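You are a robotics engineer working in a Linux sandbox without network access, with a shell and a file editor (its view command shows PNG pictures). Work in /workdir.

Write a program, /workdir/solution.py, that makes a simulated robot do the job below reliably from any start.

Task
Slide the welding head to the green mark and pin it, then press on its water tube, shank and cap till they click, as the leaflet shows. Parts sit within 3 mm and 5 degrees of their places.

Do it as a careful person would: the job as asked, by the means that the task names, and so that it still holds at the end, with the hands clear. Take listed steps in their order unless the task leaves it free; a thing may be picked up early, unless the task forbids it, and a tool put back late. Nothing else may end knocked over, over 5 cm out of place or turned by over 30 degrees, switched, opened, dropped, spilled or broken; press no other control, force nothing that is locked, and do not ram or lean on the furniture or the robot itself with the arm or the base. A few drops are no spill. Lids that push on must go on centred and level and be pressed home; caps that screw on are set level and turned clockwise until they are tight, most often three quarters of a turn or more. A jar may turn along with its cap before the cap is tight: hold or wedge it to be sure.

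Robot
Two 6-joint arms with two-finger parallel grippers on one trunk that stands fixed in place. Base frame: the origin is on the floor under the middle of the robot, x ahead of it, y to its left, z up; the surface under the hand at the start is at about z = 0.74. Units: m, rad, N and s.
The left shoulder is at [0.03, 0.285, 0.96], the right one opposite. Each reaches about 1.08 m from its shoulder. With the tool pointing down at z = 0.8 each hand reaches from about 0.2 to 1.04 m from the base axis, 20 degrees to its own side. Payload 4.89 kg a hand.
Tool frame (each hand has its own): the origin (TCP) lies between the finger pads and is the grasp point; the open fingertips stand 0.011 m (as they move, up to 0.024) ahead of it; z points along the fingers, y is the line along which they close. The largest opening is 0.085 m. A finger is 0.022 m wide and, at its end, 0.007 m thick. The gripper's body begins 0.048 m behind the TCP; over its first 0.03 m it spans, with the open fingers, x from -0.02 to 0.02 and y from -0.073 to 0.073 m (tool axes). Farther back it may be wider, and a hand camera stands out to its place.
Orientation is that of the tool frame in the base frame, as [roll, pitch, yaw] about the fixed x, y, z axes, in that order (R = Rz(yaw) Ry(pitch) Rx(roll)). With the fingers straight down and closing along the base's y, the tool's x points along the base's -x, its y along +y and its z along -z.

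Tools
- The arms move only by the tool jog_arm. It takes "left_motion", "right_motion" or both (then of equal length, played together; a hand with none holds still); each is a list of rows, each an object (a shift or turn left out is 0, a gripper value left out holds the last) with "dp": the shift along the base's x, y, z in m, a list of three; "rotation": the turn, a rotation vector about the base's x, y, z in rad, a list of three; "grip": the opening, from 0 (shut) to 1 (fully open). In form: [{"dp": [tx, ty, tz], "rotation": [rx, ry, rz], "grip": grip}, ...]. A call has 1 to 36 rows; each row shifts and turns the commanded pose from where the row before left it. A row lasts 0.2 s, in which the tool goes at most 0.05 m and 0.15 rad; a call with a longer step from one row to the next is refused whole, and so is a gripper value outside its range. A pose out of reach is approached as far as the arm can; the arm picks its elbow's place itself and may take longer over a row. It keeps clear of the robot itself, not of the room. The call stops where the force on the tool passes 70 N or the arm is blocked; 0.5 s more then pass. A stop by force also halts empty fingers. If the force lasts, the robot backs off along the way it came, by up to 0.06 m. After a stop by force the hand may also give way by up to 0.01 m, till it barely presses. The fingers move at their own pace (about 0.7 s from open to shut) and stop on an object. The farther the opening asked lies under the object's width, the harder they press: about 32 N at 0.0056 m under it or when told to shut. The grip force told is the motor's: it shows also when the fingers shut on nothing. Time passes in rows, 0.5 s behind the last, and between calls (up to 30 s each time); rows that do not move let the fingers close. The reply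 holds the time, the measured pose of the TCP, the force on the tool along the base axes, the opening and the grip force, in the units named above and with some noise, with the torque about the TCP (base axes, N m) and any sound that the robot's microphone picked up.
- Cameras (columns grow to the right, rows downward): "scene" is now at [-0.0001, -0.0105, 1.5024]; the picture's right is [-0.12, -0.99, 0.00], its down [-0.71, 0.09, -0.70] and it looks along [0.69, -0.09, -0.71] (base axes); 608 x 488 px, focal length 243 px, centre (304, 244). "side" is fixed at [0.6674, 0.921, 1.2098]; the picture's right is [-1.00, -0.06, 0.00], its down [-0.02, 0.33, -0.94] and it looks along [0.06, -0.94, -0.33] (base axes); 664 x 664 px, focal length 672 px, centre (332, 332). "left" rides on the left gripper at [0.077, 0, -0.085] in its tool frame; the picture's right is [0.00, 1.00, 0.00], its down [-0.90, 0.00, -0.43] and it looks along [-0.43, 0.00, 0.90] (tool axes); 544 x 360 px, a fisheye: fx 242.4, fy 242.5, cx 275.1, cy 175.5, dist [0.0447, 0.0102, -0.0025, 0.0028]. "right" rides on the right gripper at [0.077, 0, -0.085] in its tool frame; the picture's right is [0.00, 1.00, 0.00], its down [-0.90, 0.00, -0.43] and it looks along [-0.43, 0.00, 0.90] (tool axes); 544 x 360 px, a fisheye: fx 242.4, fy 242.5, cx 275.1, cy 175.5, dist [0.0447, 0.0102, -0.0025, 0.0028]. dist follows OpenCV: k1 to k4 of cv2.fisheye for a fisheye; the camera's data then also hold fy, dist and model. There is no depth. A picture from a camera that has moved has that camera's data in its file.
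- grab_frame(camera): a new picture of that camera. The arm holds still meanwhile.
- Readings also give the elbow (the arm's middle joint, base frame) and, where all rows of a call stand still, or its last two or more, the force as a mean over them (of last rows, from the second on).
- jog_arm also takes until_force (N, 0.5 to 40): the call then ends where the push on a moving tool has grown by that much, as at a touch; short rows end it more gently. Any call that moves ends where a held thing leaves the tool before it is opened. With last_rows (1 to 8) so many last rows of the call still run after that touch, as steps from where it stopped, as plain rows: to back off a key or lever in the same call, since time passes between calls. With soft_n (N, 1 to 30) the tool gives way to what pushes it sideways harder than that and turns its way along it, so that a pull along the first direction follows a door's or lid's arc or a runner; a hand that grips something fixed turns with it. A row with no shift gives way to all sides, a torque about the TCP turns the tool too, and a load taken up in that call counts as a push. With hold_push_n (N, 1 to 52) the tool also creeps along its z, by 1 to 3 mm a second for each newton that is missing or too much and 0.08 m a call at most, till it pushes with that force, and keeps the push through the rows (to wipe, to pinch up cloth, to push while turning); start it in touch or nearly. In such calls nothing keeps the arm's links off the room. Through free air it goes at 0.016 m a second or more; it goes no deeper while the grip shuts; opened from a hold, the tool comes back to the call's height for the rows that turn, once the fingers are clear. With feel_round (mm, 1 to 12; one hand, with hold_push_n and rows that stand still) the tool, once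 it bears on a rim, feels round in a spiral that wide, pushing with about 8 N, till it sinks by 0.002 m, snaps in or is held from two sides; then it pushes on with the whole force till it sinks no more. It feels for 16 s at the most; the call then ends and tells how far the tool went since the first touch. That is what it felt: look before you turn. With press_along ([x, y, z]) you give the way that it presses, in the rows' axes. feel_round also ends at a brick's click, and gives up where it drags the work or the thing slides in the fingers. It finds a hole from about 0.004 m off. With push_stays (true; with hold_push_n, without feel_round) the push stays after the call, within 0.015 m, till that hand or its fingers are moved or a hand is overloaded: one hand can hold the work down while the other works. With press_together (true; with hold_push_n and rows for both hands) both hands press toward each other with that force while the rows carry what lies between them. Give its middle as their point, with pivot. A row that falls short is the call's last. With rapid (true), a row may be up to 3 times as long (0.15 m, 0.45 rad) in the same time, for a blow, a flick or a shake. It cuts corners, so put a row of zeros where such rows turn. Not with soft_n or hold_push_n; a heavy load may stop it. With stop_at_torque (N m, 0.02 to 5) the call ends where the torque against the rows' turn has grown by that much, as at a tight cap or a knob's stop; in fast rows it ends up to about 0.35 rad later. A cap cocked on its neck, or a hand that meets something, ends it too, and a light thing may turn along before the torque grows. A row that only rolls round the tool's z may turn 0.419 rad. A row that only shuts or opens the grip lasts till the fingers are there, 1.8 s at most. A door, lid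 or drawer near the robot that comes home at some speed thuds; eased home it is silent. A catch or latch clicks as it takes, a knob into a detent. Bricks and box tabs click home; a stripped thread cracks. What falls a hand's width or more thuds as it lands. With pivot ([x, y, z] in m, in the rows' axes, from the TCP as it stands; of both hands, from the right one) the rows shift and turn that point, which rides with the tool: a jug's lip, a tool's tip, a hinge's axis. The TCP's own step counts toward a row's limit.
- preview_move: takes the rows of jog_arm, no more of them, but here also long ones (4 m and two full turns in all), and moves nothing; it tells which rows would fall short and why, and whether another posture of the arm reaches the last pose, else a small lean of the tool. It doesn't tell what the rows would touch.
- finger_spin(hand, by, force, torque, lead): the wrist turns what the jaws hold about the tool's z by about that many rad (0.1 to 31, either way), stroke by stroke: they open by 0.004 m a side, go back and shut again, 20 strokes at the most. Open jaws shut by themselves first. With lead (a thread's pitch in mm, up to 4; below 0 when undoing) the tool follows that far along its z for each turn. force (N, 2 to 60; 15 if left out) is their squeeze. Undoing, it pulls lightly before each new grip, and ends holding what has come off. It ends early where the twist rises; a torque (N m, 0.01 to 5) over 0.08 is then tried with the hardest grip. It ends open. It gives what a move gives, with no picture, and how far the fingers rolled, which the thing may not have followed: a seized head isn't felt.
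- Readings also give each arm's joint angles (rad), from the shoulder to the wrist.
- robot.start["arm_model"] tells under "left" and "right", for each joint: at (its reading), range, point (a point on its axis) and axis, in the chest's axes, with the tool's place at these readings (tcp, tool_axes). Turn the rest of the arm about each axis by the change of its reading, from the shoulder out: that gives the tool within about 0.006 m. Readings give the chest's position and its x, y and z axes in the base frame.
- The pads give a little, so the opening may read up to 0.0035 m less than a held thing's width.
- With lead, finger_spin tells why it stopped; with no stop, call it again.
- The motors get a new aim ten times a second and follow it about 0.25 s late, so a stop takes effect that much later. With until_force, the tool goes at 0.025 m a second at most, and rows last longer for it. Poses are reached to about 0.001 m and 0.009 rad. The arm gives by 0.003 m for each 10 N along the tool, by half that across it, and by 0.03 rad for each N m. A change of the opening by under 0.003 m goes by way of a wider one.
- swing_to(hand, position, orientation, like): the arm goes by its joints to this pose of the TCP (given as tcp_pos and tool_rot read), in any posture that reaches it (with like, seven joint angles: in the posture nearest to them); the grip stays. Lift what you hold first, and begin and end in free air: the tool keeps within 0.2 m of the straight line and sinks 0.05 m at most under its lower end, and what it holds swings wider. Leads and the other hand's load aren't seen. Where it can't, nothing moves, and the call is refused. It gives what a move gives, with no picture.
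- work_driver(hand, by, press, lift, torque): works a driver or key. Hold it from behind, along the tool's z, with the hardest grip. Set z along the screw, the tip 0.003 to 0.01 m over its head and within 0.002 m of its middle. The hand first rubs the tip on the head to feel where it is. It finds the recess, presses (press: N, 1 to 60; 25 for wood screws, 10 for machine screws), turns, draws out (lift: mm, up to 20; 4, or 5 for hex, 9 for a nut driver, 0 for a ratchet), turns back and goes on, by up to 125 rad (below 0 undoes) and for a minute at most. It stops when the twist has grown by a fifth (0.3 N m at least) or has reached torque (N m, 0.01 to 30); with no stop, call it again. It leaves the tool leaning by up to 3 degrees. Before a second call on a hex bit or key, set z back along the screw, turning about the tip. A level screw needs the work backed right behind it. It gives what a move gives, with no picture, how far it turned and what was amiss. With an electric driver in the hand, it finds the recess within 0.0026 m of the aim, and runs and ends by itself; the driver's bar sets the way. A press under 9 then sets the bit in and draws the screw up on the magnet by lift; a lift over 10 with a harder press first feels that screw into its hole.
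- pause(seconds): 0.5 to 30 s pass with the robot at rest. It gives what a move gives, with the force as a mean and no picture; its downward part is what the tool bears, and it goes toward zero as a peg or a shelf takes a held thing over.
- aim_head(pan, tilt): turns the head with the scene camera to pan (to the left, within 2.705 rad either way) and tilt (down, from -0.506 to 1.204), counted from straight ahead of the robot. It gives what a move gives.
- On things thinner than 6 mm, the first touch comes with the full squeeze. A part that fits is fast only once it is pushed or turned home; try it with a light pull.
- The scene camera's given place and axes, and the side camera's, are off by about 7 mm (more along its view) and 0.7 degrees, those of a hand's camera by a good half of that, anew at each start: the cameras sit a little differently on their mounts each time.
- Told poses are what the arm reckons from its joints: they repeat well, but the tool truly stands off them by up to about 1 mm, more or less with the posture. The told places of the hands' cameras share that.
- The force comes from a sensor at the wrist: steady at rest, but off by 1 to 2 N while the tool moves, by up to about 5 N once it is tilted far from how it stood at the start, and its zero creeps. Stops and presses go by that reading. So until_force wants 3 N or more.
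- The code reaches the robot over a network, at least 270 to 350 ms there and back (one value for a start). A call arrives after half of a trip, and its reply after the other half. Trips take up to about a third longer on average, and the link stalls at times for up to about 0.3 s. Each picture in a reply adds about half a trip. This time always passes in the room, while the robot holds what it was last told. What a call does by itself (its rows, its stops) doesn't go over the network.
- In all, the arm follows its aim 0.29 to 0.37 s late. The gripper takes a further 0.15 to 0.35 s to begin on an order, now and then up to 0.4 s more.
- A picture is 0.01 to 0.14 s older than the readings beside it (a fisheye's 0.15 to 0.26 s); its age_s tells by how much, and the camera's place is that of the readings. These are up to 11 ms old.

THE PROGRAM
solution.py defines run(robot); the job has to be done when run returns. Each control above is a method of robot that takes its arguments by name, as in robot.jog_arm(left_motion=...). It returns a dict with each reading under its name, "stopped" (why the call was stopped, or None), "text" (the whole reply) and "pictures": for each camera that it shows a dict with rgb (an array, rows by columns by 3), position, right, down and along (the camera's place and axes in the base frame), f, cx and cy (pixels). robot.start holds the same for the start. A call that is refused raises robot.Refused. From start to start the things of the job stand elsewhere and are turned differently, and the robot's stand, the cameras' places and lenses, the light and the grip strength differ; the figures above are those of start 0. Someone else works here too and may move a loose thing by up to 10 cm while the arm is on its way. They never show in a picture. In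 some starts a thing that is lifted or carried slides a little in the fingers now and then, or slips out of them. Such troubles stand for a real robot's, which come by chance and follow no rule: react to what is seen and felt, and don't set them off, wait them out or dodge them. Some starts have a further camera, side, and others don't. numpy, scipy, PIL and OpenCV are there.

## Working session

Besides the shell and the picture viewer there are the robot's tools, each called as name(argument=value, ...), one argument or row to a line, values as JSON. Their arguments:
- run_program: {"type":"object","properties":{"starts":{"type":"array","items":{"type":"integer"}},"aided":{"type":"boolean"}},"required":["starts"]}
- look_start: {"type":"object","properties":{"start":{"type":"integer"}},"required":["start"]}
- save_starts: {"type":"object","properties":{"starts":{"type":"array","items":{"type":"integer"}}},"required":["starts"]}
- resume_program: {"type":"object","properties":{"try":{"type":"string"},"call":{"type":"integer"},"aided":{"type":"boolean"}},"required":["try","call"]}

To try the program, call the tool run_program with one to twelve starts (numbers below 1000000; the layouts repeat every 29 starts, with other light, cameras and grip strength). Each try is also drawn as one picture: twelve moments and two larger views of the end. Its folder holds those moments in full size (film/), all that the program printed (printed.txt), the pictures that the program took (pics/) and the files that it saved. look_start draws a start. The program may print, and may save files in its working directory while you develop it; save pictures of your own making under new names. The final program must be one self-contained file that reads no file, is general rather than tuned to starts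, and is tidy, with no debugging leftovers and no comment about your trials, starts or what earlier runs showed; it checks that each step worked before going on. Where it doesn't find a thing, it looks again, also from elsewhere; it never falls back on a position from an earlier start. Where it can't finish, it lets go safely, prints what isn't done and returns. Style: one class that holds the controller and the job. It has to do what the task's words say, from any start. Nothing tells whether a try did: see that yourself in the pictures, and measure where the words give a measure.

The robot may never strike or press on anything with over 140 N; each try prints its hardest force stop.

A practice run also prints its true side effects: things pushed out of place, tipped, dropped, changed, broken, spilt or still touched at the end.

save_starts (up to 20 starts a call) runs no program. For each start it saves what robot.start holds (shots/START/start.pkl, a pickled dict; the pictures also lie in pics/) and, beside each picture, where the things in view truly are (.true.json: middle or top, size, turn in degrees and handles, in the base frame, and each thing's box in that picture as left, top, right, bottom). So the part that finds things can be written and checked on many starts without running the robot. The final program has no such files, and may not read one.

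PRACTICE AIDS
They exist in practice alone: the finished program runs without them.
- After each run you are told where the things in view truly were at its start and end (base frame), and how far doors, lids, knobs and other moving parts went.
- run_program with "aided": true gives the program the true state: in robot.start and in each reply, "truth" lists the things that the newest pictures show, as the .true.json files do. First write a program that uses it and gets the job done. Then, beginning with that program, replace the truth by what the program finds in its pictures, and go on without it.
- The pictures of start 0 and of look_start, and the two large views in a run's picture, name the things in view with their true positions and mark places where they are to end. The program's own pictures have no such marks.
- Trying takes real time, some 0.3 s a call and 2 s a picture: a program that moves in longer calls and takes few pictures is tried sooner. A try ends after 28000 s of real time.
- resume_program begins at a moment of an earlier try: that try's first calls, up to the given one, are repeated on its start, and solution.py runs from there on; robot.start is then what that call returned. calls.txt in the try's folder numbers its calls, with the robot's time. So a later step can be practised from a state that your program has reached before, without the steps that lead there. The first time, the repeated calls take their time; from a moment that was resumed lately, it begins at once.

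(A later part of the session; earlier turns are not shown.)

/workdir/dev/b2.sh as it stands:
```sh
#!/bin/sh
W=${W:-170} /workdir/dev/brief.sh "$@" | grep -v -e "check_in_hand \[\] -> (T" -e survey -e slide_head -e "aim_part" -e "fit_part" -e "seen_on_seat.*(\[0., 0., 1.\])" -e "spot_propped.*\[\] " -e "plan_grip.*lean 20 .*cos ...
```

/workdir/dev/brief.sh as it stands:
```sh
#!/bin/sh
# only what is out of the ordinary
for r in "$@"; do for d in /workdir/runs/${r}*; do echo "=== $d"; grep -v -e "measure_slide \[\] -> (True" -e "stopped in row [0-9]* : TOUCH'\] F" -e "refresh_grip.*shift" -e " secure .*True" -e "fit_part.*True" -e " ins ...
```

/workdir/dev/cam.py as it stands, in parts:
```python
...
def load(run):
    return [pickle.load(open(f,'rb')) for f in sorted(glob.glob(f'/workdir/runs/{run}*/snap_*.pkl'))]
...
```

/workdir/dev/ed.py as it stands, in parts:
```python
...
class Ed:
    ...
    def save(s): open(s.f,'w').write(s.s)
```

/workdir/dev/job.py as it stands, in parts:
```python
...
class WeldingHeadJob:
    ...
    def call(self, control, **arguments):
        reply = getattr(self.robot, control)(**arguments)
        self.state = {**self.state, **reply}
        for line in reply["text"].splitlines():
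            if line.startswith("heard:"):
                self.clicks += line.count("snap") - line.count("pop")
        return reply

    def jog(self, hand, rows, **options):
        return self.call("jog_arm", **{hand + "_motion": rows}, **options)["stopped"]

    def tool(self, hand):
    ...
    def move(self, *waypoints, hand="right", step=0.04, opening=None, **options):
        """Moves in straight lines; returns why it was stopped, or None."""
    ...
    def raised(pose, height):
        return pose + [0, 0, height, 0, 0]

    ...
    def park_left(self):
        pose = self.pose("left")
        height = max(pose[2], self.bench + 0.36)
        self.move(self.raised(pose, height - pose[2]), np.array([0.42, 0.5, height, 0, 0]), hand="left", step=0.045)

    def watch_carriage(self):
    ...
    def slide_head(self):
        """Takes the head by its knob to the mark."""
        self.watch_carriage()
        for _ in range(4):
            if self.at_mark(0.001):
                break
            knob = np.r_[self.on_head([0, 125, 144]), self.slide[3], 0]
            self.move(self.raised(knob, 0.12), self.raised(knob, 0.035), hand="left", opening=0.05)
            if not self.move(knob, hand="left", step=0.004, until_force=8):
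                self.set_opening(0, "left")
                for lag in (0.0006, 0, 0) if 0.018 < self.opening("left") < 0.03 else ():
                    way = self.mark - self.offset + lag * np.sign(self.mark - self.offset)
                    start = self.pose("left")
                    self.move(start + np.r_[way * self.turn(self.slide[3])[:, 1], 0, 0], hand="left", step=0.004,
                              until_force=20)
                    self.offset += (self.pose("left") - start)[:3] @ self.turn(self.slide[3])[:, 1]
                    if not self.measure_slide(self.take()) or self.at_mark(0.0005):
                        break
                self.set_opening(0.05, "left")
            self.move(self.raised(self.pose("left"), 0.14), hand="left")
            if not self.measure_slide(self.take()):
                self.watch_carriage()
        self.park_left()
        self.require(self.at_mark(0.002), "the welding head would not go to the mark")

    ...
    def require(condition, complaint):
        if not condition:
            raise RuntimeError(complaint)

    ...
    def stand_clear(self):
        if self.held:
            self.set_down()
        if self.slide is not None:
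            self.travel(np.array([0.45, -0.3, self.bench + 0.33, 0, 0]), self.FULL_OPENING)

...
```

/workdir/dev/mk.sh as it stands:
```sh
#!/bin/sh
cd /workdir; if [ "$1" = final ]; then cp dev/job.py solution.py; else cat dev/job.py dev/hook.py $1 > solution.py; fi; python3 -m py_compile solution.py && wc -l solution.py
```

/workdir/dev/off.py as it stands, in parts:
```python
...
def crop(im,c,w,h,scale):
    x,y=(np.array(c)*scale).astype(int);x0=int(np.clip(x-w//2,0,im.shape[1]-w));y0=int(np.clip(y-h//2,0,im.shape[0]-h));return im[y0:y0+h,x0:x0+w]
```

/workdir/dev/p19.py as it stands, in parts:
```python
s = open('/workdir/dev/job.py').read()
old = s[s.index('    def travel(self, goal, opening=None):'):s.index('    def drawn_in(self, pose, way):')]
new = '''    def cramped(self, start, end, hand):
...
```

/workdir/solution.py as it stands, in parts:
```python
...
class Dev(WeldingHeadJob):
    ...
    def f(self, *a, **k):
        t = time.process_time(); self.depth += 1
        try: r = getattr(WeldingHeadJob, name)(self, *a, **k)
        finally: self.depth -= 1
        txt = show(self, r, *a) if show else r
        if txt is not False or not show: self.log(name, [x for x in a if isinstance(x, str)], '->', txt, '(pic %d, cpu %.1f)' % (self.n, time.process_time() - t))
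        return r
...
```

```bash
cd /workdir; cat > dev/p20.py <<'EOF'
s = open('/workdir/dev/job.py').read()
def rep(old, new):
    global s
    assert s.count(old) == 1, old
    s = s.replace(old, new)
rep('''        return self.call("jog_arm", **{hand + "_motion": rows}, **options)["stopped"]
''', '''        """Plays the rows; returns why they were cut short, or None."""
        reply = self.call("jog_arm", **{hand + "_motion": rows}, **options)
        return reply["stopped"] or ("out of reach" if f"{hand} hand out of reach" in reply["text"] else None)
''')
rep('''        pose = self.pose("left")
        height = max(pose[2], self.bench + 0.36)
        self.move(self.raised(pose, height - pose[2]), np.array([0.42, 0.5, height, 0, 0]), hand="left", step=0.045)
''', '''        """Takes the left hand back to its own side; the right hand makes way for it if need be."""
        for _ in range(3):
            pose = self.pose("left")
            clear = self.raised(pose, max(self.bench + 0.27 - pose[2], 0))
            parked = np.array([0.42, 0.5, max(pose[2], self.bench + 0.36), 0, 0])
            stopped = self.move(clear, parked, hand="left", step=0.045)
            if not stopped:
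                break
            self.stand_clear()
        self.require(not stopped, "the left arm could not be drawn back")
''')
rep('''            self.move(self.raised(knob, 0.12), self.raised(knob, 0.035), hand="left", opening=0.05)
            if not self.move(knob, hand="left", step=0.004, until_force=8):
''', '''            if not (self.move(self.raised(knob, 0.12), self.raised(knob, 0.035), hand="left", opening=0.05)
                    or self.move(knob, hand="left", step=0.004, until_force=8)):
''')
rep('''            self.move(self.raised(self.pose("left"), 0.14), hand="left")
''', '''            self.move(self.raised(self.pose("left"), knob[2] + 0.14 - self.pose("left")[2]), hand="left")
''')
open('/workdir/dev/job.py', 'w').write(s)
EOF
python3 dev/p20.py; awk 'length > 120' dev/job.py; dev/mk.sh
```

```text
1969 solution.py
```

run_program(
  starts=[135,114,112,2919,2925,2927,2918,2917],
  aided=true,
)

```text
start 135: the program ran to its end; ended at 439 s after 208 calls; force stops 0; side effects: none; picture: runs/049_start135/film.png
truly, at the start (base frame, m): locking pin middle [0.692, -0.306, 0.765], turned -36.0 degrees; brass water tube middle [0.825, -0.221, 0.78], turned -96.0 degrees; copper shank middle [0.642, -0.083, 0.788], turned -23.0 degrees; copper tip cap middle [0.933, -0.197, 0.75], turned 95.0 degrees; welding head middle [0.865, 0.124, 0.792], slid to 0.0 (shut 0.0, open 0.05)
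truly, at the end (base frame, m): locking pin middle [0.843, -0.045, 0.776], turned -1.0 degrees; brass water tube middle [0.865, 0.0, 0.834], turned -107.0 degrees; copper shank middle [0.865, 0.0, 0.85], turned -180.0 degrees; copper tip cap middle [0.865, 0.0, 0.899], turned 88.0 degrees
truly, parts that move: welding head slides from 0 (shut) to 50 (open) mm: 0 at the start, -0.9 to 51.2 on the way, 50.1 at the end
Done: the head is pinned at the mark, and tube, shank and cap have clicked home.

start 114: the program ran to its end; ended at 543 s after 237 calls; force stops 0; side effects: none; picture: runs/049_start114/film.png
truly, at the start (base frame, m): locking pin middle [0.653, -0.162, 0.765], turned -102.0 degrees; brass water tube middle [0.809, -0.172, 0.78], turned -87.0 degrees; copper shank middle [0.707, -0.094, 0.788], turned -148.0 degrees; copper tip cap middle [0.871, -0.138, 0.75], turned -46.0 degrees; welding head middle [0.865, 0.175, 0.792], slid to 0.0 (shut 0.0, open 0.05)
truly, at the end (base frame, m): locking pin middle [0.843, 0.005, 0.776], turned -81.0 degrees; brass water tube middle [0.865, 0.05, 0.834], turned -105.0 degrees; copper shank middle [0.865, 0.05, 0.85], turned -180.0 degrees; copper tip cap middle [0.865, 0.05, 0.899], turned -65.0 degrees
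truly, parts that move: welding head slides from 0 (shut) to 50 (open) mm: 0 at the start, -0.5 to 50.5 on the way, 49.7 at the end
Done: the head is pinned at the mark, and tube, shank and cap have clicked home.

start 112: the program ran to its end; ended at 303 s after 144 calls; force stops 0; side effects: none; picture: runs/049_start112/film.png
truly, at the start (base frame, m): locking pin middle [0.747, -0.051, 0.765], turned -152.0 degrees; brass water tube middle [0.79, -0.185, 0.78], turned -94.0 degrees; copper shank middle [0.94, -0.17, 0.788], turned 105.0 degrees; copper tip cap middle [0.804, -0.297, 0.75], turned -29.0 degrees; welding head middle [0.865, 0.175, 0.792], slid to 0.0 (shut 0.0, open 0.05)
truly, at the end (base frame, m): locking pin middle [0.843, 0.005, 0.777], turned -136.0 degrees; brass water tube middle [0.865, 0.051, 0.834], turned -113.0 degrees; copper shank middle [0.865, 0.051, 0.85], turned 90.0 degrees; copper tip cap middle [0.865, 0.051, 0.899], turned -59.0 degrees
truly, parts that move: welding head slides from 0 (shut) to 50 (open) mm: 0 at the start, -0.2 to 50.1 on the way, 49.3 at the end
Done: the head is pinned at the mark, and tube, shank and cap have clicked home.

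start 2919: the program ran to its end; ended at 408 s after 192 calls; force stops 0; side effects: none; picture: runs/049_start2919/film.png
truly, at the start (base frame, m): locking pin middle [0.692, -0.306, 0.765], turned -36.0 degrees; brass water tube middle [0.825, -0.221, 0.78], turned -96.0 degrees; copper shank middle [0.642, -0.083, 0.788], turned -23.0 degrees; copper tip cap middle [0.933, -0.197, 0.75], turned 95.0 degrees; welding head middle [0.865, 0.124, 0.792], slid to 0.0 (shut 0.0, open 0.05)
truly, at the end (base frame, m): locking pin middle [0.843, -0.045, 0.776], turned -1.0 degrees; brass water tube middle [0.865, 0.0, 0.834], turned -115.0 degrees; copper shank middle [0.865, 0.0, 0.85], turned -71.0 degrees; copper tip cap middle [0.865, 0.0, 0.899], turned 81.0 degrees
truly, parts that move: welding head slides from 0 (shut) to 50 (open) mm: 0 at the start, -0.1 to 50.1 on the way, 49.3 at the end
Done: the head is pinned at the mark, and tube, shank and cap have clicked home.

start 2925: the program ran to its end; ended at 303 s after 147 calls; force stops 0; side effects: none; picture: runs/049_start2925/film.png
truly, at the start (base frame, m): locking pin middle [0.747, -0.051, 0.765], turned -152.0 degrees; brass water tube middle [0.79, -0.185, 0.78], turned -94.0 degrees; copper shank middle [0.94, -0.17, 0.788], turned 105.0 degrees; copper tip cap middle [0.804, -0.297, 0.75], turned -29.0 degrees; welding head middle [0.865, 0.175, 0.792], slid to 0.0 (shut 0.0, open 0.05)
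truly, at the end (base frame, m): locking pin middle [0.843, 0.005, 0.776], turned -136.0 degrees; brass water tube middle [0.865, 0.05, 0.834], turned -108.0 degrees; copper shank middle [0.865, 0.05, 0.85], turned 90.0 degrees; copper tip cap middle [0.865, 0.05, 0.899], turned -38.0 degrees
truly, parts that move: welding head slides from 0 (shut) to 50 (open) mm: 0 at the start, -1.2 to 50.9 on the way, 50.1 at the end
Done: the head is pinned at the mark, and tube, shank and cap have clicked home.

start 2927: the program ran to its end; ended at 416 s after 180 calls; force stops 0; side effects: none; picture: runs/049_start2927/film.png
truly, at the start (base frame, m): locking pin middle [0.653, -0.162, 0.765], turned -102.0 degrees; brass water tube middle [0.809, -0.172, 0.78], turned -87.0 degrees; copper shank middle [0.707, -0.094, 0.788], turned -148.0 degrees; copper tip cap middle [0.871, -0.138, 0.75], turned -46.0 degrees; grey parts holder middle [0.809, -0.172, 0.752], turned -87.0 degrees; welding head middle [0.865, 0.174, 0.792], slid to 0.0 (shut 0.0, open 0.05)
truly, at the end (base frame, m): locking pin middle [0.843, 0.005, 0.776], turned 16.0 degrees; brass water tube middle [0.865, 0.05, 0.834], turned -105.0 degrees; copper shank middle [0.865, 0.05, 0.85], turned -179.0 degrees; copper tip cap middle [0.865, 0.05, 0.899], turned -64.0 degrees
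truly, parts that move: welding head slides from 0 (shut) to 50 (open) mm: 0 at the start, -0.2 to 50.8 on the way, 49.8 at the end
Done: the head is pinned at the mark, and tube, shank and cap have clicked home.

start 2918: the program ran to its end; ended at 296 s after 144 calls; force stops 0; side effects: none; picture: runs/049_start2918/film.png
truly, at the start (base frame, m): locking pin middle [0.63, -0.119, 0.765], turned -36.0 degrees; brass water tube middle [0.785, -0.223, 0.78], turned -66.0 degrees; copper shank middle [0.965, -0.118, 0.788], turned -52.0 degrees; copper tip cap middle [0.896, -0.236, 0.75], turned 180.0 degrees
truly, at the end (base frame, m): locking pin middle [0.793, 0.005, 0.776], turned -19.0 degrees; brass water tube middle [0.815, 0.05, 0.834], turned -77.0 degrees; copper shank middle [0.815, 0.05, 0.85], turned -70.0 degrees; copper tip cap middle [0.815, 0.05, 0.899], turned 168.0 degrees
truly, parts that move: welding head slides from 0 (shut) to 50 (open) mm: 0 at the start, 0 to 50.7 on the way, 50.4 at the end
Done: the head is pinned at the mark, and tube, shank and cap have clicked home.

start 2917: the program ran to its end; ended at 339 s after 160 calls; force stops 0; side effects: none; picture: runs/049_start2917/film.png
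truly, at the start (base frame, m): locking pin middle [0.378, -0.028, 0.765], turned -173.0 degrees; brass water tube middle [0.641, -0.226, 0.78], turned -90.0 degrees; copper shank middle [0.429, -0.016, 0.788], turned -139.0 degrees; copper tip cap middle [0.71, -0.095, 0.75], turned 144.0 degrees; welding head middle [0.565, 0.175, 0.792], slid to 0.0 (shut 0.0, open 0.05); grey parts holder middle [0.641, -0.226, 0.752], turned -90.0 degrees; leaflet middle [0.801, 0.209, 0.873], turned -104.0 degrees
truly, at the end (base frame, m): locking pin middle [0.543, 0.005, 0.776], turned -179.0 degrees; brass water tube middle [0.565, 0.051, 0.834], turned -106.0 degrees; copper shank middle [0.565, 0.051, 0.85], turned 174.0 degrees; copper tip cap middle [0.565, 0.051, 0.899], turned 125.0 degrees; grey parts holder middle [0.64, -0.226, 0.752], turned -90.0 degrees
truly, parts that move: welding head slides from 0 (shut) to 50 (open) mm: 0 at the start, -1.2 to 50.4 on the way, 49.4 at the end
Done: the head is pinned at the mark, and tube, shank and cap have clicked home.
```

```bash
cd /workdir; cp dev/job.py dev/job_v12.py; dev/mk.sh final; for d in runs/049_*; do W=190 dev/b2.sh $(basename $d); done | grep -v "push_home \[\] -> (True" | head -120; python3 - <<'EOF'
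import glob, pickle, numpy as np
for d in sorted(glob.glob('/workdir/runs/049*')):
    s = sorted(glob.glob(d + '/snap_*'))
    print(d, pickle.load(open(s[-1], 'rb'))['r']['left_tcp_pos'])
EOF
```

```text
1866 solution.py
=== /workdir/runs/049_start112
 154.8 c69 feel_to [] -> CRAMPED True [ 0.8615 0.052 0.9025 -0.0888 0.3364] #20
 210.9 c98 feel_to [] -> CRAMPED True [ 0.8607 0.0516 0.9509 -0.0013 0.3359] #26
=== /workdir/runs/049_start114
 156.9 c71 feel_to [] -> CRAMPED True [0.8602 0.0507 0.9028 0.0028 0.3705] #21
 212.3 c99 . {} ['heard: thud', 'the held thing left the tool'] F [-0.4, -0.1, 0.6] w 0.0 foot-seat [ -0. -29. 116.4]
 212.3 c99 travel [] -> FAILED [0.8604 0.0509 0.9509 0.003 0.3393] at [ 0.8604 0.0222 0.9813 -0.0068 0.339 ] #27
 236.1 c111 plan_grip ['shank'] -> LIFT head 98 lean 30 h 45 open 44 w 24 cost 6.1 #32
 253.7 c115 follow_part ['shank'] -> LOST #34
 256.4 c116 pick ['shank'] -> (False, 0.0451, 0.0, None) #34
 284.0 c129 spot_propped ['shank'] -> [((0.48), 92), ((0.48), 93), ((0.49), 92)] #39
 284.0 c129 plan_grip ['shank'] -> LIFT head 99 lean 45 h 45 open 45 w 24 cost 6.2 #39
 325.3 c139 feel_to [] -> CRAMPED True [ 0.8918 -0.0037 0.9534 1.7261 0.784 ] #41
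 342.7 c146 set_down [] -> None #41
 366.7 c159 spot_propped ['shank'] -> [((0.82), 93), ((0.83), 93), ((0.82), 93)] #46
 366.7 c159 plan_grip ['shank'] -> fit head 37 lean -43 h 38 open 44 w 24 cost 0.0 #46
 398.9 c168 . {} ['heard: thud', 'the held thing left the tool'] F [0.0, 0.5, 0.4] w 0.0 foot-seat [-286.5 -92.5 127.3]
 398.9 c168 travel [] -> FAILED [ 0.85 -0.0443 0.9468 0.003 0.8726] at [ 0.6249 -0.0092 0.9474 0.5999 -0.628 ] #48
 422.0 c180 plan_grip ['shank'] -> fit head 37 lean -42 h 38 open 44 w 24 cost 0.0 #53
 452.5 c191 feel_to [] -> CRAMPED True [0.8499 0.0509 0.9463 0.0031 0.8856] #56
=== /workdir/runs/049_start135
 160.2 c75 feel_to [] -> CRAMPED True [0.8629 0.0002 0.9021 0.0023 0.3582] #22
 208.6 c101 . {} ['heard: thud', 'the held thing left the tool'] F [-0.8, 0.0, 0.0] w 0.0 foot-seat [-146.6 -86.4 88.3]
 208.6 c101 travel [] -> FAILED [ 0.8626 -0.0943 0.9492 0.0023 0.3453] at [ 0.7162 -0.0864 0.9515 0.3474 0.34 ] #27
 245.1 c119 . {} ['heard: thud', 'the held thing left the tool'] F [0.0, -1.1, 0.3] w 0.0 foot-seat [ -0.2 -25.4 116.7]
 245.1 c119 travel [] -> FAILED [ 0.8618 -0.0002 0.9493 0.0025 0.3443] at [ 0.8616 -0.0257 0.98 -0.0001 0.344 ] #34
 292.1 c142 plan_grip ['shank'] -> fit head 151 lean -54 h 46 open 44 w 24 cost 1.6 #44
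 329.2 c153 feel_to [] -> CRAMPED True [0.8515 0.0002 0.9542 0.0025 0.8659] #47
 377.2 c175 TRUTH moved copper tip cap [0.933, -0.197, 0.75] -> [0.939, -0.254, 0.75] 0 95.0
 377.2 c176 follow_part ['cap'] -> LOST #52
 380.5 c177 pick ['cap'] -> (False, 0.0364, 0.0, None) #52
=== /workdir/runs/049_start2917
 158.8 c71 feel_to [] -> CRAMPED True [0.5624 0.0501 0.9024 0.0009 0.3648] #21
 215.4 c100 feel_to [] -> CRAMPED True [0.5628 0.0503 0.9508 0.0011 0.3499] #27
 265.1 c123 TRUTH moved copper tip cap [0.71, -0.095, 0.75] -> [0.744, -0.189, 0.75] 0 145.0
 265.1 c124 follow_part ['cap'] -> LOST #32
 268.5 c125 pick ['cap'] -> (False, 0.036, 0.1, None) #32
=== /workdir/runs/049_start2918
 149.4 c69 feel_to [] -> CRAMPED True [0.8114 0.0486 0.9022 0.0003 0.3545] #20
 206.7 c98 feel_to [] -> CRAMPED True [0.8125 0.0497 0.9494 0.0005 0.3411] #26
=== /workdir/runs/049_start2919
 159.6 c71 feel_to [] -> CRAMPED True [ 0.8605 0.0009 0.9034 -0.0853 0.3622] #21
 217.4 c100 feel_to [] -> CRAMPED True [0.8604 0.0011 0.9506 0.0023 0.3524] #27
 266.0 c120 press_top ['shank'] -> -0.0010346971912741365 #28
 280.1 c126 . {} ['heard: pop'] F [-0.1, 0.5, -3.5] w 0.0244 foot-seat [-0.5 0.4 13.8]
 285.3 c127 feel_to [] -> CRAMPED True [ 0.8603 -0.0005 0.9796 0.3098 0.349 ] #28
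 293.8 c131 feel_to [] -> CRAMPED True [0.8606 0.0011 0.9479 0.0025 0.3294] #29
 321.9 c151 reseat_tube [] -> True #29
=== /workdir/runs/049_start2925
 110.2 c50 . {'hold_push_n': 8, 'feel_round': 4} ['went: [0.0005, -0.0002, -0.0074]', 'it sank and bears again, or is held from two si
 157.4 c73 feel_to [] -> CRAMPED True [ 0.8614 0.0505 0.9033 -0. 0.3811] #21
 213.3 c102 feel_to [] -> CRAMPED True [ 0.8612 0.0505 0.949 -0. 0.3527] #27
=== /workdir/runs/049_start2927
 91.8 c38 pick ['pin'] -> (False, 0.0, 33.8, None) #14
 92.8 c39 . {} ['the held thing left the tool'] F [-0.8, -0.4, -0.1] w 0.0 
 147.6 c63 plan_grip ['pin'] -> fit head -106 lean -41 h 39 open 43 w 23 cost 1.9 #24
 182.7 c73 measure_slide [] -> (False, [3], ([0.8661, 0.0507, 0.7398, 0.0009]), (-0.0004)) #27
 215.7 c82 . {'hold_push_n': 8, 'feel_round': 4} ['went: [-0.0006, -0.0001, -0.0011]'] F [-1.7, -0.2, 7.3] w 0.0225 foot-seat [-0.2 -0.3 -0.9]
 264.1 c105 feel_to [] -> CRAMPED True [0.8632 0.0499 0.9123 0.001 0.3555] #33
 322.6 c134 feel_to [] -> CRAMPED True [0.8635 0.0503 0.9495 0.0013 0.33 ] #39
/workdir/runs/049_start112 [0.4206, 0.5002, 1.099]
/workdir/runs/049_start114 [0.4199, 0.4986, 1.0991]
/workdir/runs/049_start135 [0.4194, 0.4997, 1.099]
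/workdir/runs/049_start2917 [0.4206, 0.4997, 1.0995]
/workdir/runs/049_start2918 [0.4195, 0.4998, 1.1]
/workdir/runs/049_start2919 [0.4199, 0.4996, 1.0986]
/workdir/runs/049_start2925 [0.4205, 0.5004, 1.0988]
/workdir/runs/049_start2927 [0.421, 0.5004, 1.1004]
```

```bash
cd /workdir; grep -n -E " c(9[7-9]|1[01][0-9]) " runs/049_start2919/log.txt | cut -c1-250; echo; grep -l "heard: pop" runs/03[45]*/log.txt runs/04[89]*/log.txt runs/02[3-9]*/log.txt; echo; for d in runs/03[45]* runs/049*; do echo -n "$(basename $d): "; grep -c "feel_round" $d/log.txt; done | tr '\n' ' '
```

```text
41: 211.8 c98    pic 27 true-believed [0.6 0.  0. ] tilt 0 / 0.2
42: 211.8 c98    measure_slide [] -> (True, [0, 1, 3, 4, 5], array([ 0.8632, -0.0007,  0.74  ,  0.0023]), np.float64(0.0008)) (pic 27, cpu 0.0)
43: 211.8 c98     fit_in_hand [] -> d [ 0.  -1.   0.3] lean -0.2 share 0.91 (pic 27, cpu 0.0)
44: 211.8 c98    check_in_hand [] -> (True, array([18.9894, -0.9996, 59.7207]), np.float64(20.2), 'true-believed [0.6 1.  0.3] tilt 0 / 0.3') (pic 27, cpu 0.3)
45: 217.4 c100     feel_to [] -> CRAMPED True [0.8604 0.0011 0.9506 0.0023 0.3524] (pic 27, cpu 0.0)
46: 217.4 c100   aim_part [] -> (True, 'foot-seat [ 0.8 -0.4 86.1]', array([-0., 20.])) (pic 27, cpu 0.4)
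47: 233.7 c107    . {'until_force': 4} ['heard: pop, snap', 'stopped in row 9 : TOUCH'] F [1.8, -2.1, -2.7] w 0.0239 foot-seat [ 1.  -0.9 -0.2]
48: 235.6 c108    . {'until_force': 4} ['stopped in row 5 : TOUCH'] F [3.4, -0.1, -2.6] w 0.0239 foot-seat [ 1.  -0.8 -0.2]
49: 237.9 c109    . {'hold_push_n': 12} [] F [0.2, -4.0, 10.1] w 0.0239 foot-seat [ 1.4 -0.6 -0.2]
50: 237.9 c109   push_home [] -> (True, 'foot-seat [ 1.4 -0.6 -0.2]') (pic 27, cpu 0.0)
51: 246.7 c114   seen_on_seat ['shank'] -> (array([0.8632, 0.0001, 0.8025]), array([0., 0., 1.])) (pic 28, cpu 0.1)
52: 259.2 c117     . {'until_force': 4} ['stopped in row 36 : TOUCH'] F [0.1, 0.2, -0.1] w 0.0 
53: 261.1 c118     . {'until_force': 4} ['stopped in row 5 : TOUCH'] F [0.0, 0.6, 0.5] w 0.0 
54: 263.6 c119    . {'hold_push_n': 16} [] F [-0.8, -0.4, 15.3] w 0.0 

runs/034_start110/log.txt
runs/048_start135/log.txt
runs/049_start2919/log.txt
runs/028_start32/log.txt
runs/028_start34/log.txt
runs/029_start36/log.txt
runs/029_start38/log.txt

034_start100: 1 034_start101: 1 034_start102: 0 034_start103: 1 034_start104: 0 034_start105: 0 034_start106: 0 034_start107: 0 034_start108: 0 034_start109: 0 034_start110: 0 034_start111: 0 035_start112: 0 035_start113: 0 035_start114: 1 035_start115: 0 035_start116: 0 035_start117: 0 035_start118: 0 035_start119: 0 035_start120: 0 035_start121: 0 035_start122: 0 035_start123: 1 049_start112: 0 049_start114: 0 049_start135: 0 049_start2917: 0 049_start2918: 0 049_start2919: 0 049_start2925: 1 049_start2927: 1 
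```

```bash
cd /workdir; cmp dev/job.py solution.py && echo "solution.py is the clean program"; python3 -m pyflakes solution.py 2>/dev/null; python3 - <<'EOF'
import ast, re
src = open('/workdir/solution.py').read()
tree = ast.parse(src)
cls = [n for n in tree.body if isinstance(n, ast.ClassDef)]
print([c.name for c in cls], [n.name for n in tree.body if isinstance(n, ast.FunctionDef)])
print('unused:', [f.name for f in cls[0].body if isinstance(f, ast.FunctionDef) and len(re.findall(r'\b' + f.name + r'\b', src)) < 2])
print('prints:', src.count('print('))
EOF
```

```text
solution.py is the clean program
['WeldingHeadJob'] ['run']
unused: ['__init__']
prints: 2
```

run_program(
  starts=[136,137,138,139,140,141,142,143,144,145,146,147],
)

```text
start 136: the program ran to its end; ended at 495 s after 225 calls; force stops 0; side effects: none; picture: runs/050_start136/film.png
truly, at the start (base frame, m): locking pin middle [0.679, -0.094, 0.765], turned -83.0 degrees; brass water tube middle [0.419, -0.083, 0.78], turned -71.0 degrees; copper shank middle [0.656, -0.162, 0.788], turned -28.0 degrees; copper tip cap middle [0.791, -0.085, 0.75], turned 171.0 degrees; welding head middle [0.565, 0.175, 0.792], slid to 0.0 (shut 0.0, open 0.05); leaflet middle [0.775, 0.304, 0.873], turned -78.0 degrees; grey parts holder middle [0.419, -0.083, 0.752], turned -71.0 degrees
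truly, at the end (base frame, m): locking pin middle [0.543, 0.005, 0.776], turned -66.0 degrees; brass water tube middle [0.565, 0.05, 0.834], turned 134.0 degrees; copper shank middle [0.565, 0.05, 0.85], turned -51.0 degrees; copper tip cap middle [0.565, 0.05, 0.899], turned 149.0 degrees; grey parts holder middle [0.419, -0.083, 0.752], turned -71.0 degrees
truly, parts that move: welding head slides from 0 (shut) to 50 (open) mm: 0 at the start, -0.4 to 50.5 on the way, 50.2 at the end
Done: the head is pinned at the mark, and tube, shank and cap have clicked home.

start 137: the program ran to its end; ended at 311 s after 146 calls; force stops 0; side effects: none; picture: runs/050_start137/film.png
truly, at the start (base frame, m): locking pin middle [0.838, -0.071, 0.773], turned -121.0 degrees; brass water tube middle [0.678, -0.147, 0.78], turned -66.0 degrees; copper shank middle [0.966, -0.159, 0.788], turned 62.0 degrees; copper tip cap middle [0.898, -0.186, 0.75], turned -166.0 degrees; grey parts holder middle [0.678, -0.147, 0.752], turned -66.0 degrees; welding head middle [0.815, 0.174, 0.792], slid to 0.0 (shut 0.0, open 0.05)
truly, at the end (base frame, m): locking pin middle [0.793, 0.005, 0.777], turned -101.0 degrees; brass water tube middle [0.815, 0.051, 0.834], turned -89.0 degrees; copper shank middle [0.815, 0.051, 0.85], turned 46.0 degrees; copper tip cap middle [0.815, 0.051, 0.899], turned 179.0 degrees; grey parts holder middle [0.677, -0.145, 0.752], turned -66.0 degrees
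truly, parts that move: welding head slides from 0 (shut) to 50 (open) mm: 0 at the start, -1.4 to 50.3 on the way, 49.2 at the end
Done: the head is pinned at the mark, and tube, shank and cap have clicked home.

start 138: the program ran to its end; ended at 382 s after 181 calls; force stops 0; side effects: none; picture: runs/050_start138/film.png
truly, at the start (base frame, m): locking pin middle [0.798, -0.241, 0.765], turned -26.0 degrees; brass water tube middle [0.641, -0.128, 0.78], turned -73.0 degrees; copper shank middle [0.824, -0.313, 0.788], turned -100.0 degrees; copper tip cap middle [0.733, -0.203, 0.75], turned -141.0 degrees; grey parts holder middle [0.641, -0.128, 0.752], turned -73.0 degrees
truly, at the end (base frame, m): locking pin middle [0.743, 0.005, 0.776], turned 6.0 degrees; brass water tube middle [0.765, 0.05, 0.834], turned -100.0 degrees; copper shank middle [0.765, 0.05, 0.85], turned -111.0 degrees; copper tip cap middle [0.765, 0.05, 0.9], turned -6.0 degrees; grey parts holder middle [0.641, -0.128, 0.752], turned -73.0 degrees
truly, parts that move: welding head slides from 0 (shut) to 50 (open) mm: 0 at the start, 0 to 51 on the way, 49.9 at the end
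Done: the head is pinned at the mark, and tube, shank and cap have clicked home.

start 139: the program ran to its end; ended at 390 s after 183 calls; force stops 0; side effects: none; picture: runs/050_start139/film.png
truly, at the start (base frame, m): locking pin middle [0.895, -0.139, 0.765], turned 50.0 degrees; brass water tube middle [0.642, -0.203, 0.78], turned -62.0 degrees; copper shank middle [0.701, -0.322, 0.753], turned 118.0 degrees; copper tip cap middle [0.583, -0.1, 0.75], turned 1.0 degrees; welding head middle [0.765, 0.175, 0.792], slid to 0.0 (shut 0.0, open 0.05)
truly, at the end (base frame, m): locking pin middle [0.743, 0.005, 0.776], turned 77.0 degrees; brass water tube middle [0.765, 0.05, 0.834], turned -80.0 degrees; copper shank middle [0.765, 0.05, 0.85], turned -1.0 degrees; copper tip cap middle [0.765, 0.05, 0.899], turned -30.0 degrees; grey parts holder middle [0.641, -0.203, 0.752], turned -62.0 degrees
truly, parts that move: welding head slides from 0 (shut) to 50 (open) mm: 0 at the start, -0.6 to 50.3 on the way, 49.9 at the end
Done: the head is pinned at the mark, and tube, shank and cap have clicked home.

start 140: the program ran to its end; ended at 328 s after 153 calls; force stops 0; side effects: none; picture: runs/050_start140/film.png
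truly, at the start (base frame, m): locking pin middle [0.648, -0.181, 0.771], turned 77.0 degrees; brass water tube middle [0.628, -0.145, 0.78], turned -65.0 degrees; copper shank middle [0.896, -0.245, 0.788], turned 124.0 degrees; copper tip cap middle [0.783, -0.172, 0.75], turned 15.0 degrees; welding head middle [0.765, 0.175, 0.792], slid to 0.0 (shut 0.0, open 0.05); grey parts holder middle [0.628, -0.145, 0.752], turned -65.0 degrees
truly, at the end (base frame, m): locking pin middle [0.743, 0.005, 0.776], turned 50.0 degrees; brass water tube middle [0.765, 0.05, 0.834], turned -95.0 degrees; copper shank middle [0.765, 0.05, 0.85], turned 112.0 degrees; copper tip cap middle [0.765, 0.05, 0.899], turned -8.0 degrees; grey parts holder middle [0.628, -0.145, 0.752], turned -65.0 degrees
truly, parts that move: welding head slides from 0 (shut) to 50 (open) mm: 0 at the start, 0 to 50.4 on the way, 50 at the end
Done: the head is pinned at the mark, and tube, shank and cap have clicked home.

start 141: the program ran to its end; ended at 311 s after 144 calls; force stops 0; side effects: none; picture: runs/050_start141/film.png
truly, at the start (base frame, m): locking pin middle [0.747, -0.051, 0.765], turned -152.0 degrees; brass water tube middle [0.79, -0.185, 0.78], turned -94.0 degrees; copper shank middle [0.94, -0.17, 0.788], turned 105.0 degrees; copper tip cap middle [0.804, -0.297, 0.75], turned -29.0 degrees
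truly, at the end (base frame, m): locking pin middle [0.843, 0.005, 0.777], turned -136.0 degrees; brass water tube middle [0.865, 0.051, 0.834], turned -115.0 degrees; copper shank middle [0.865, 0.051, 0.85], turned 90.0 degrees; copper tip cap middle [0.865, 0.051, 0.899], turned -48.0 degrees
truly, parts that move: welding head slides from 0 (shut) to 50 (open) mm: 0 at the start, 0 to 50 on the way, 49.3 at the end
Done: the head is pinned at the mark, and tube, shank and cap have clicked home.

start 142: the program ran to its end; ended at 332 s after 158 calls; force stops 0; side effects: none; picture: runs/050_start142/film.png
truly, at the start (base frame, m): locking pin middle [0.526, -0.296, 0.765], turned 55.0 degrees; brass water tube middle [0.571, -0.183, 0.78], turned -75.0 degrees; copper shank middle [0.849, -0.088, 0.788], turned 84.0 degrees; copper tip cap middle [0.838, -0.255, 0.75], turned -166.0 degrees; welding head middle [0.665, 0.174, 0.792], slid to 0.0 (shut 0.0, open 0.05); grey parts holder middle [0.571, -0.183, 0.752], turned -75.0 degrees
truly, at the end (base frame, m): locking pin middle [0.643, 0.005, 0.776], turned 85.0 degrees; brass water tube middle [0.665, 0.05, 0.834], turned -101.0 degrees; copper shank middle [0.665, 0.05, 0.85], turned 62.0 degrees; copper tip cap middle [0.665, 0.05, 0.899], turned -179.0 degrees; grey parts holder middle [0.57, -0.183, 0.752], turned -75.0 degrees
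truly, parts that move: welding head slides from 0 (shut) to 50 (open) mm: 0 at the start, -1.6 to 50.7 on the way, 49.4 at the end
Done: the head is pinned at the mark, and tube, shank and cap have clicked home.

start 143: the program ran to its end; ended at 310 s after 144 calls; force stops 0; side effects: none; picture: runs/050_start143/film.png
truly, at the start (base frame, m): locking pin middle [0.653, -0.162, 0.765], turned -102.0 degrees; brass water tube middle [0.809, -0.172, 0.78], turned -87.0 degrees; copper shank middle [0.707, -0.094, 0.788], turned -148.0 degrees; copper tip cap middle [0.871, -0.138, 0.75], turned -46.0 degrees; grey parts holder middle [0.809, -0.172, 0.752], turned -87.0 degrees; welding head middle [0.865, 0.174, 0.792], slid to 0.0 (shut 0.0, open 0.05)
truly, at the end (base frame, m): locking pin middle [0.843, 0.005, 0.776], turned -80.0 degrees; brass water tube middle [0.865, 0.05, 0.834], turned -109.0 degrees; copper shank middle [0.865, 0.05, 0.85], turned -176.0 degrees; copper tip cap middle [0.865, 0.05, 0.899], turned -64.0 degrees
truly, parts that move: welding head slides from 0 (shut) to 50 (open) mm: 0 at the start, 0 to 50.6 on the way, 49.6 at the end
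Done: the head is pinned at the mark, and tube, shank and cap have clicked home.

start 144: the program ran to its end; ended at 352 s after 165 calls; force stops 0; side effects: none; picture: runs/050_start144/film.png
truly, at the start (base frame, m): locking pin middle [0.593, -0.257, 0.765], turned -105.0 degrees; brass water tube middle [0.479, -0.218, 0.78], turned -120.0 degrees; copper shank middle [0.826, -0.047, 0.788], turned -44.0 degrees; copper tip cap middle [0.723, -0.104, 0.75], turned -148.0 degrees; welding head middle [0.565, 0.175, 0.792], slid to 0.0 (shut 0.0, open 0.05)
truly, at the end (base frame, m): locking pin middle [0.543, 0.005, 0.776], turned -77.0 degrees; brass water tube middle [0.565, 0.05, 0.834], turned -135.0 degrees; copper shank middle [0.565, 0.05, 0.85], turned -70.0 degrees; copper tip cap middle [0.565, 0.05, 0.899], turned 175.0 degrees; grey parts holder middle [0.479, -0.218, 0.752], turned -120.0 degrees
truly, parts that move: welding head slides from 0 (shut) to 50 (open) mm: 0 at the start, 0 to 50.9 on the way, 50.1 at the end
Done: the head is pinned at the mark, and tube, shank and cap have clicked home.

start 145: the program ran to its end; ended at 354 s after 164 calls; force stops 0; side effects: none; picture: runs/050_start145/film.png
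truly, at the start (base frame, m): locking pin middle [0.898, -0.103, 0.765], turned 140.0 degrees; brass water tube middle [0.675, -0.201, 0.78], turned -112.0 degrees; copper shank middle [0.579, -0.15, 0.788], turned -9.0 degrees; copper tip cap middle [0.824, -0.199, 0.75], turned 11.0 degrees; welding head middle [0.765, 0.174, 0.792], slid to 0.0 (shut 0.0, open 0.05); grey parts holder middle [0.675, -0.201, 0.752], turned -112.0 degrees
truly, at the end (base frame, m): locking pin middle [0.743, 0.005, 0.776], turned 165.0 degrees; brass water tube middle [0.765, 0.05, 0.834], turned -138.0 degrees; copper shank middle [0.765, 0.05, 0.85], turned -31.0 degrees; copper tip cap middle [0.765, 0.05, 0.899], turned 3.0 degrees; grey parts holder middle [0.676, -0.202, 0.752], turned -112.0 degrees
truly, parts that move: welding head slides from 0 (shut) to 50 (open) mm: 0 at the start, 0 to 51.1 on the way, 49.6 at the end
Done: the head is pinned at the mark, and tube, shank and cap have clicked home.

start 146: the program ran to its end; ended at 320 s after 149 calls; force stops 0; side effects: none; picture: runs/050_start146/film.png
truly, at the start (base frame, m): locking pin middle [0.974, -0.218, 0.765], turned 29.0 degrees; brass water tube middle [0.777, -0.335, 0.78], turned -96.0 degrees; copper shank middle [0.631, -0.157, 0.788], turned -35.0 degrees; copper tip cap middle [0.657, -0.235, 0.75], turned 51.0 degrees; welding head middle [0.815, 0.074, 0.792], slid to 0.0 (shut 0.0, open 0.05); grey parts holder middle [0.777, -0.335, 0.752], turned -96.0 degrees
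truly, at the end (base frame, m): locking pin middle [0.793, -0.095, 0.776], turned 62.0 degrees; brass water tube middle [0.815, -0.05, 0.834], turned -104.0 degrees; copper shank middle [0.815, -0.05, 0.85], turned -60.0 degrees; copper tip cap middle [0.815, -0.05, 0.899], turned 32.0 degrees
truly, parts that move: welding head slides from 0 (shut) to 50 (open) mm: 0 at the start, 0 to 51.3 on the way, 49.5 at the end
Done: the head is pinned at the mark, and tube, shank and cap have clicked home.

start 147: the program ran to its end; ended at 313 s after 149 calls; force stops 0; side effects: none; picture: runs/050_start147/film.png
truly, at the start (base frame, m): locking pin middle [0.719, -0.305, 0.765], turned 108.0 degrees; brass water tube middle [0.643, -0.195, 0.78], turned -85.0 degrees; copper shank middle [0.948, -0.049, 0.788], turned -30.0 degrees; copper tip cap middle [0.863, -0.206, 0.75], turned -58.0 degrees; welding head middle [0.765, 0.174, 0.792], slid to 0.0 (shut 0.0, open 0.05); grey parts holder middle [0.643, -0.195, 0.752], turned -85.0 degrees
truly, at the end (base frame, m): locking pin middle [0.743, 0.005, 0.777], turned 143.0 degrees; brass water tube middle [0.765, 0.05, 0.834], turned -105.0 degrees; copper shank middle [0.765, 0.05, 0.85], turned -59.0 degrees; copper tip cap middle [0.765, 0.05, 0.899], turned -73.0 degrees; grey parts holder middle [0.643, -0.195, 0.752], turned -85.0 degrees
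truly, parts that move: welding head slides from 0 (shut) to 50 (open) mm: 0 at the start, -1 to 50.5 on the way, 49.8 at the end
Done: the head is pinned at the mark, and tube, shank and cap have clicked home.
```

```bash
cd /workdir; python3 - <<'EOF'
from PIL import Image, ImageDraw
import glob
ds = sorted(glob.glob('/workdir/runs/050_start*'))
m = Image.new('RGB', (4*420, 3*336))
for i, d in enumerate(ds):
    im = Image.open(d + '/film.png').convert('RGB').crop((70, 600, 570, 1000)).resize((420, 336))
    ImageDraw.Draw(im).text((5,5), d[-3:], fill=(255,0,0)); m.paste(im, (i%4*420, i//4*336))
m.save('/workdir/v/ends050.png')
for s in (136, 138, 139, 144, 145):
    fs = sorted(glob.glob(f'/workdir/runs/050_start{s}/pics/*_right.png'))[11:]
    cols = 8; rows = -(-len(fs)//cols)
    m = Image.new('RGB', (cols*250, rows*166))
    for i, f in enumerate(fs):
        im = Image.open(f).convert('RGB').resize((250,166))
        ImageDraw.Draw(im).text((5,5), f.split('/')[-1][:3], fill=(255,255,0)); m.paste(im, (i%cols*250, i//cols*166))
    m.save(f'/workdir/v/seq{s}.png')
EOF
```

```text
(no output)
```

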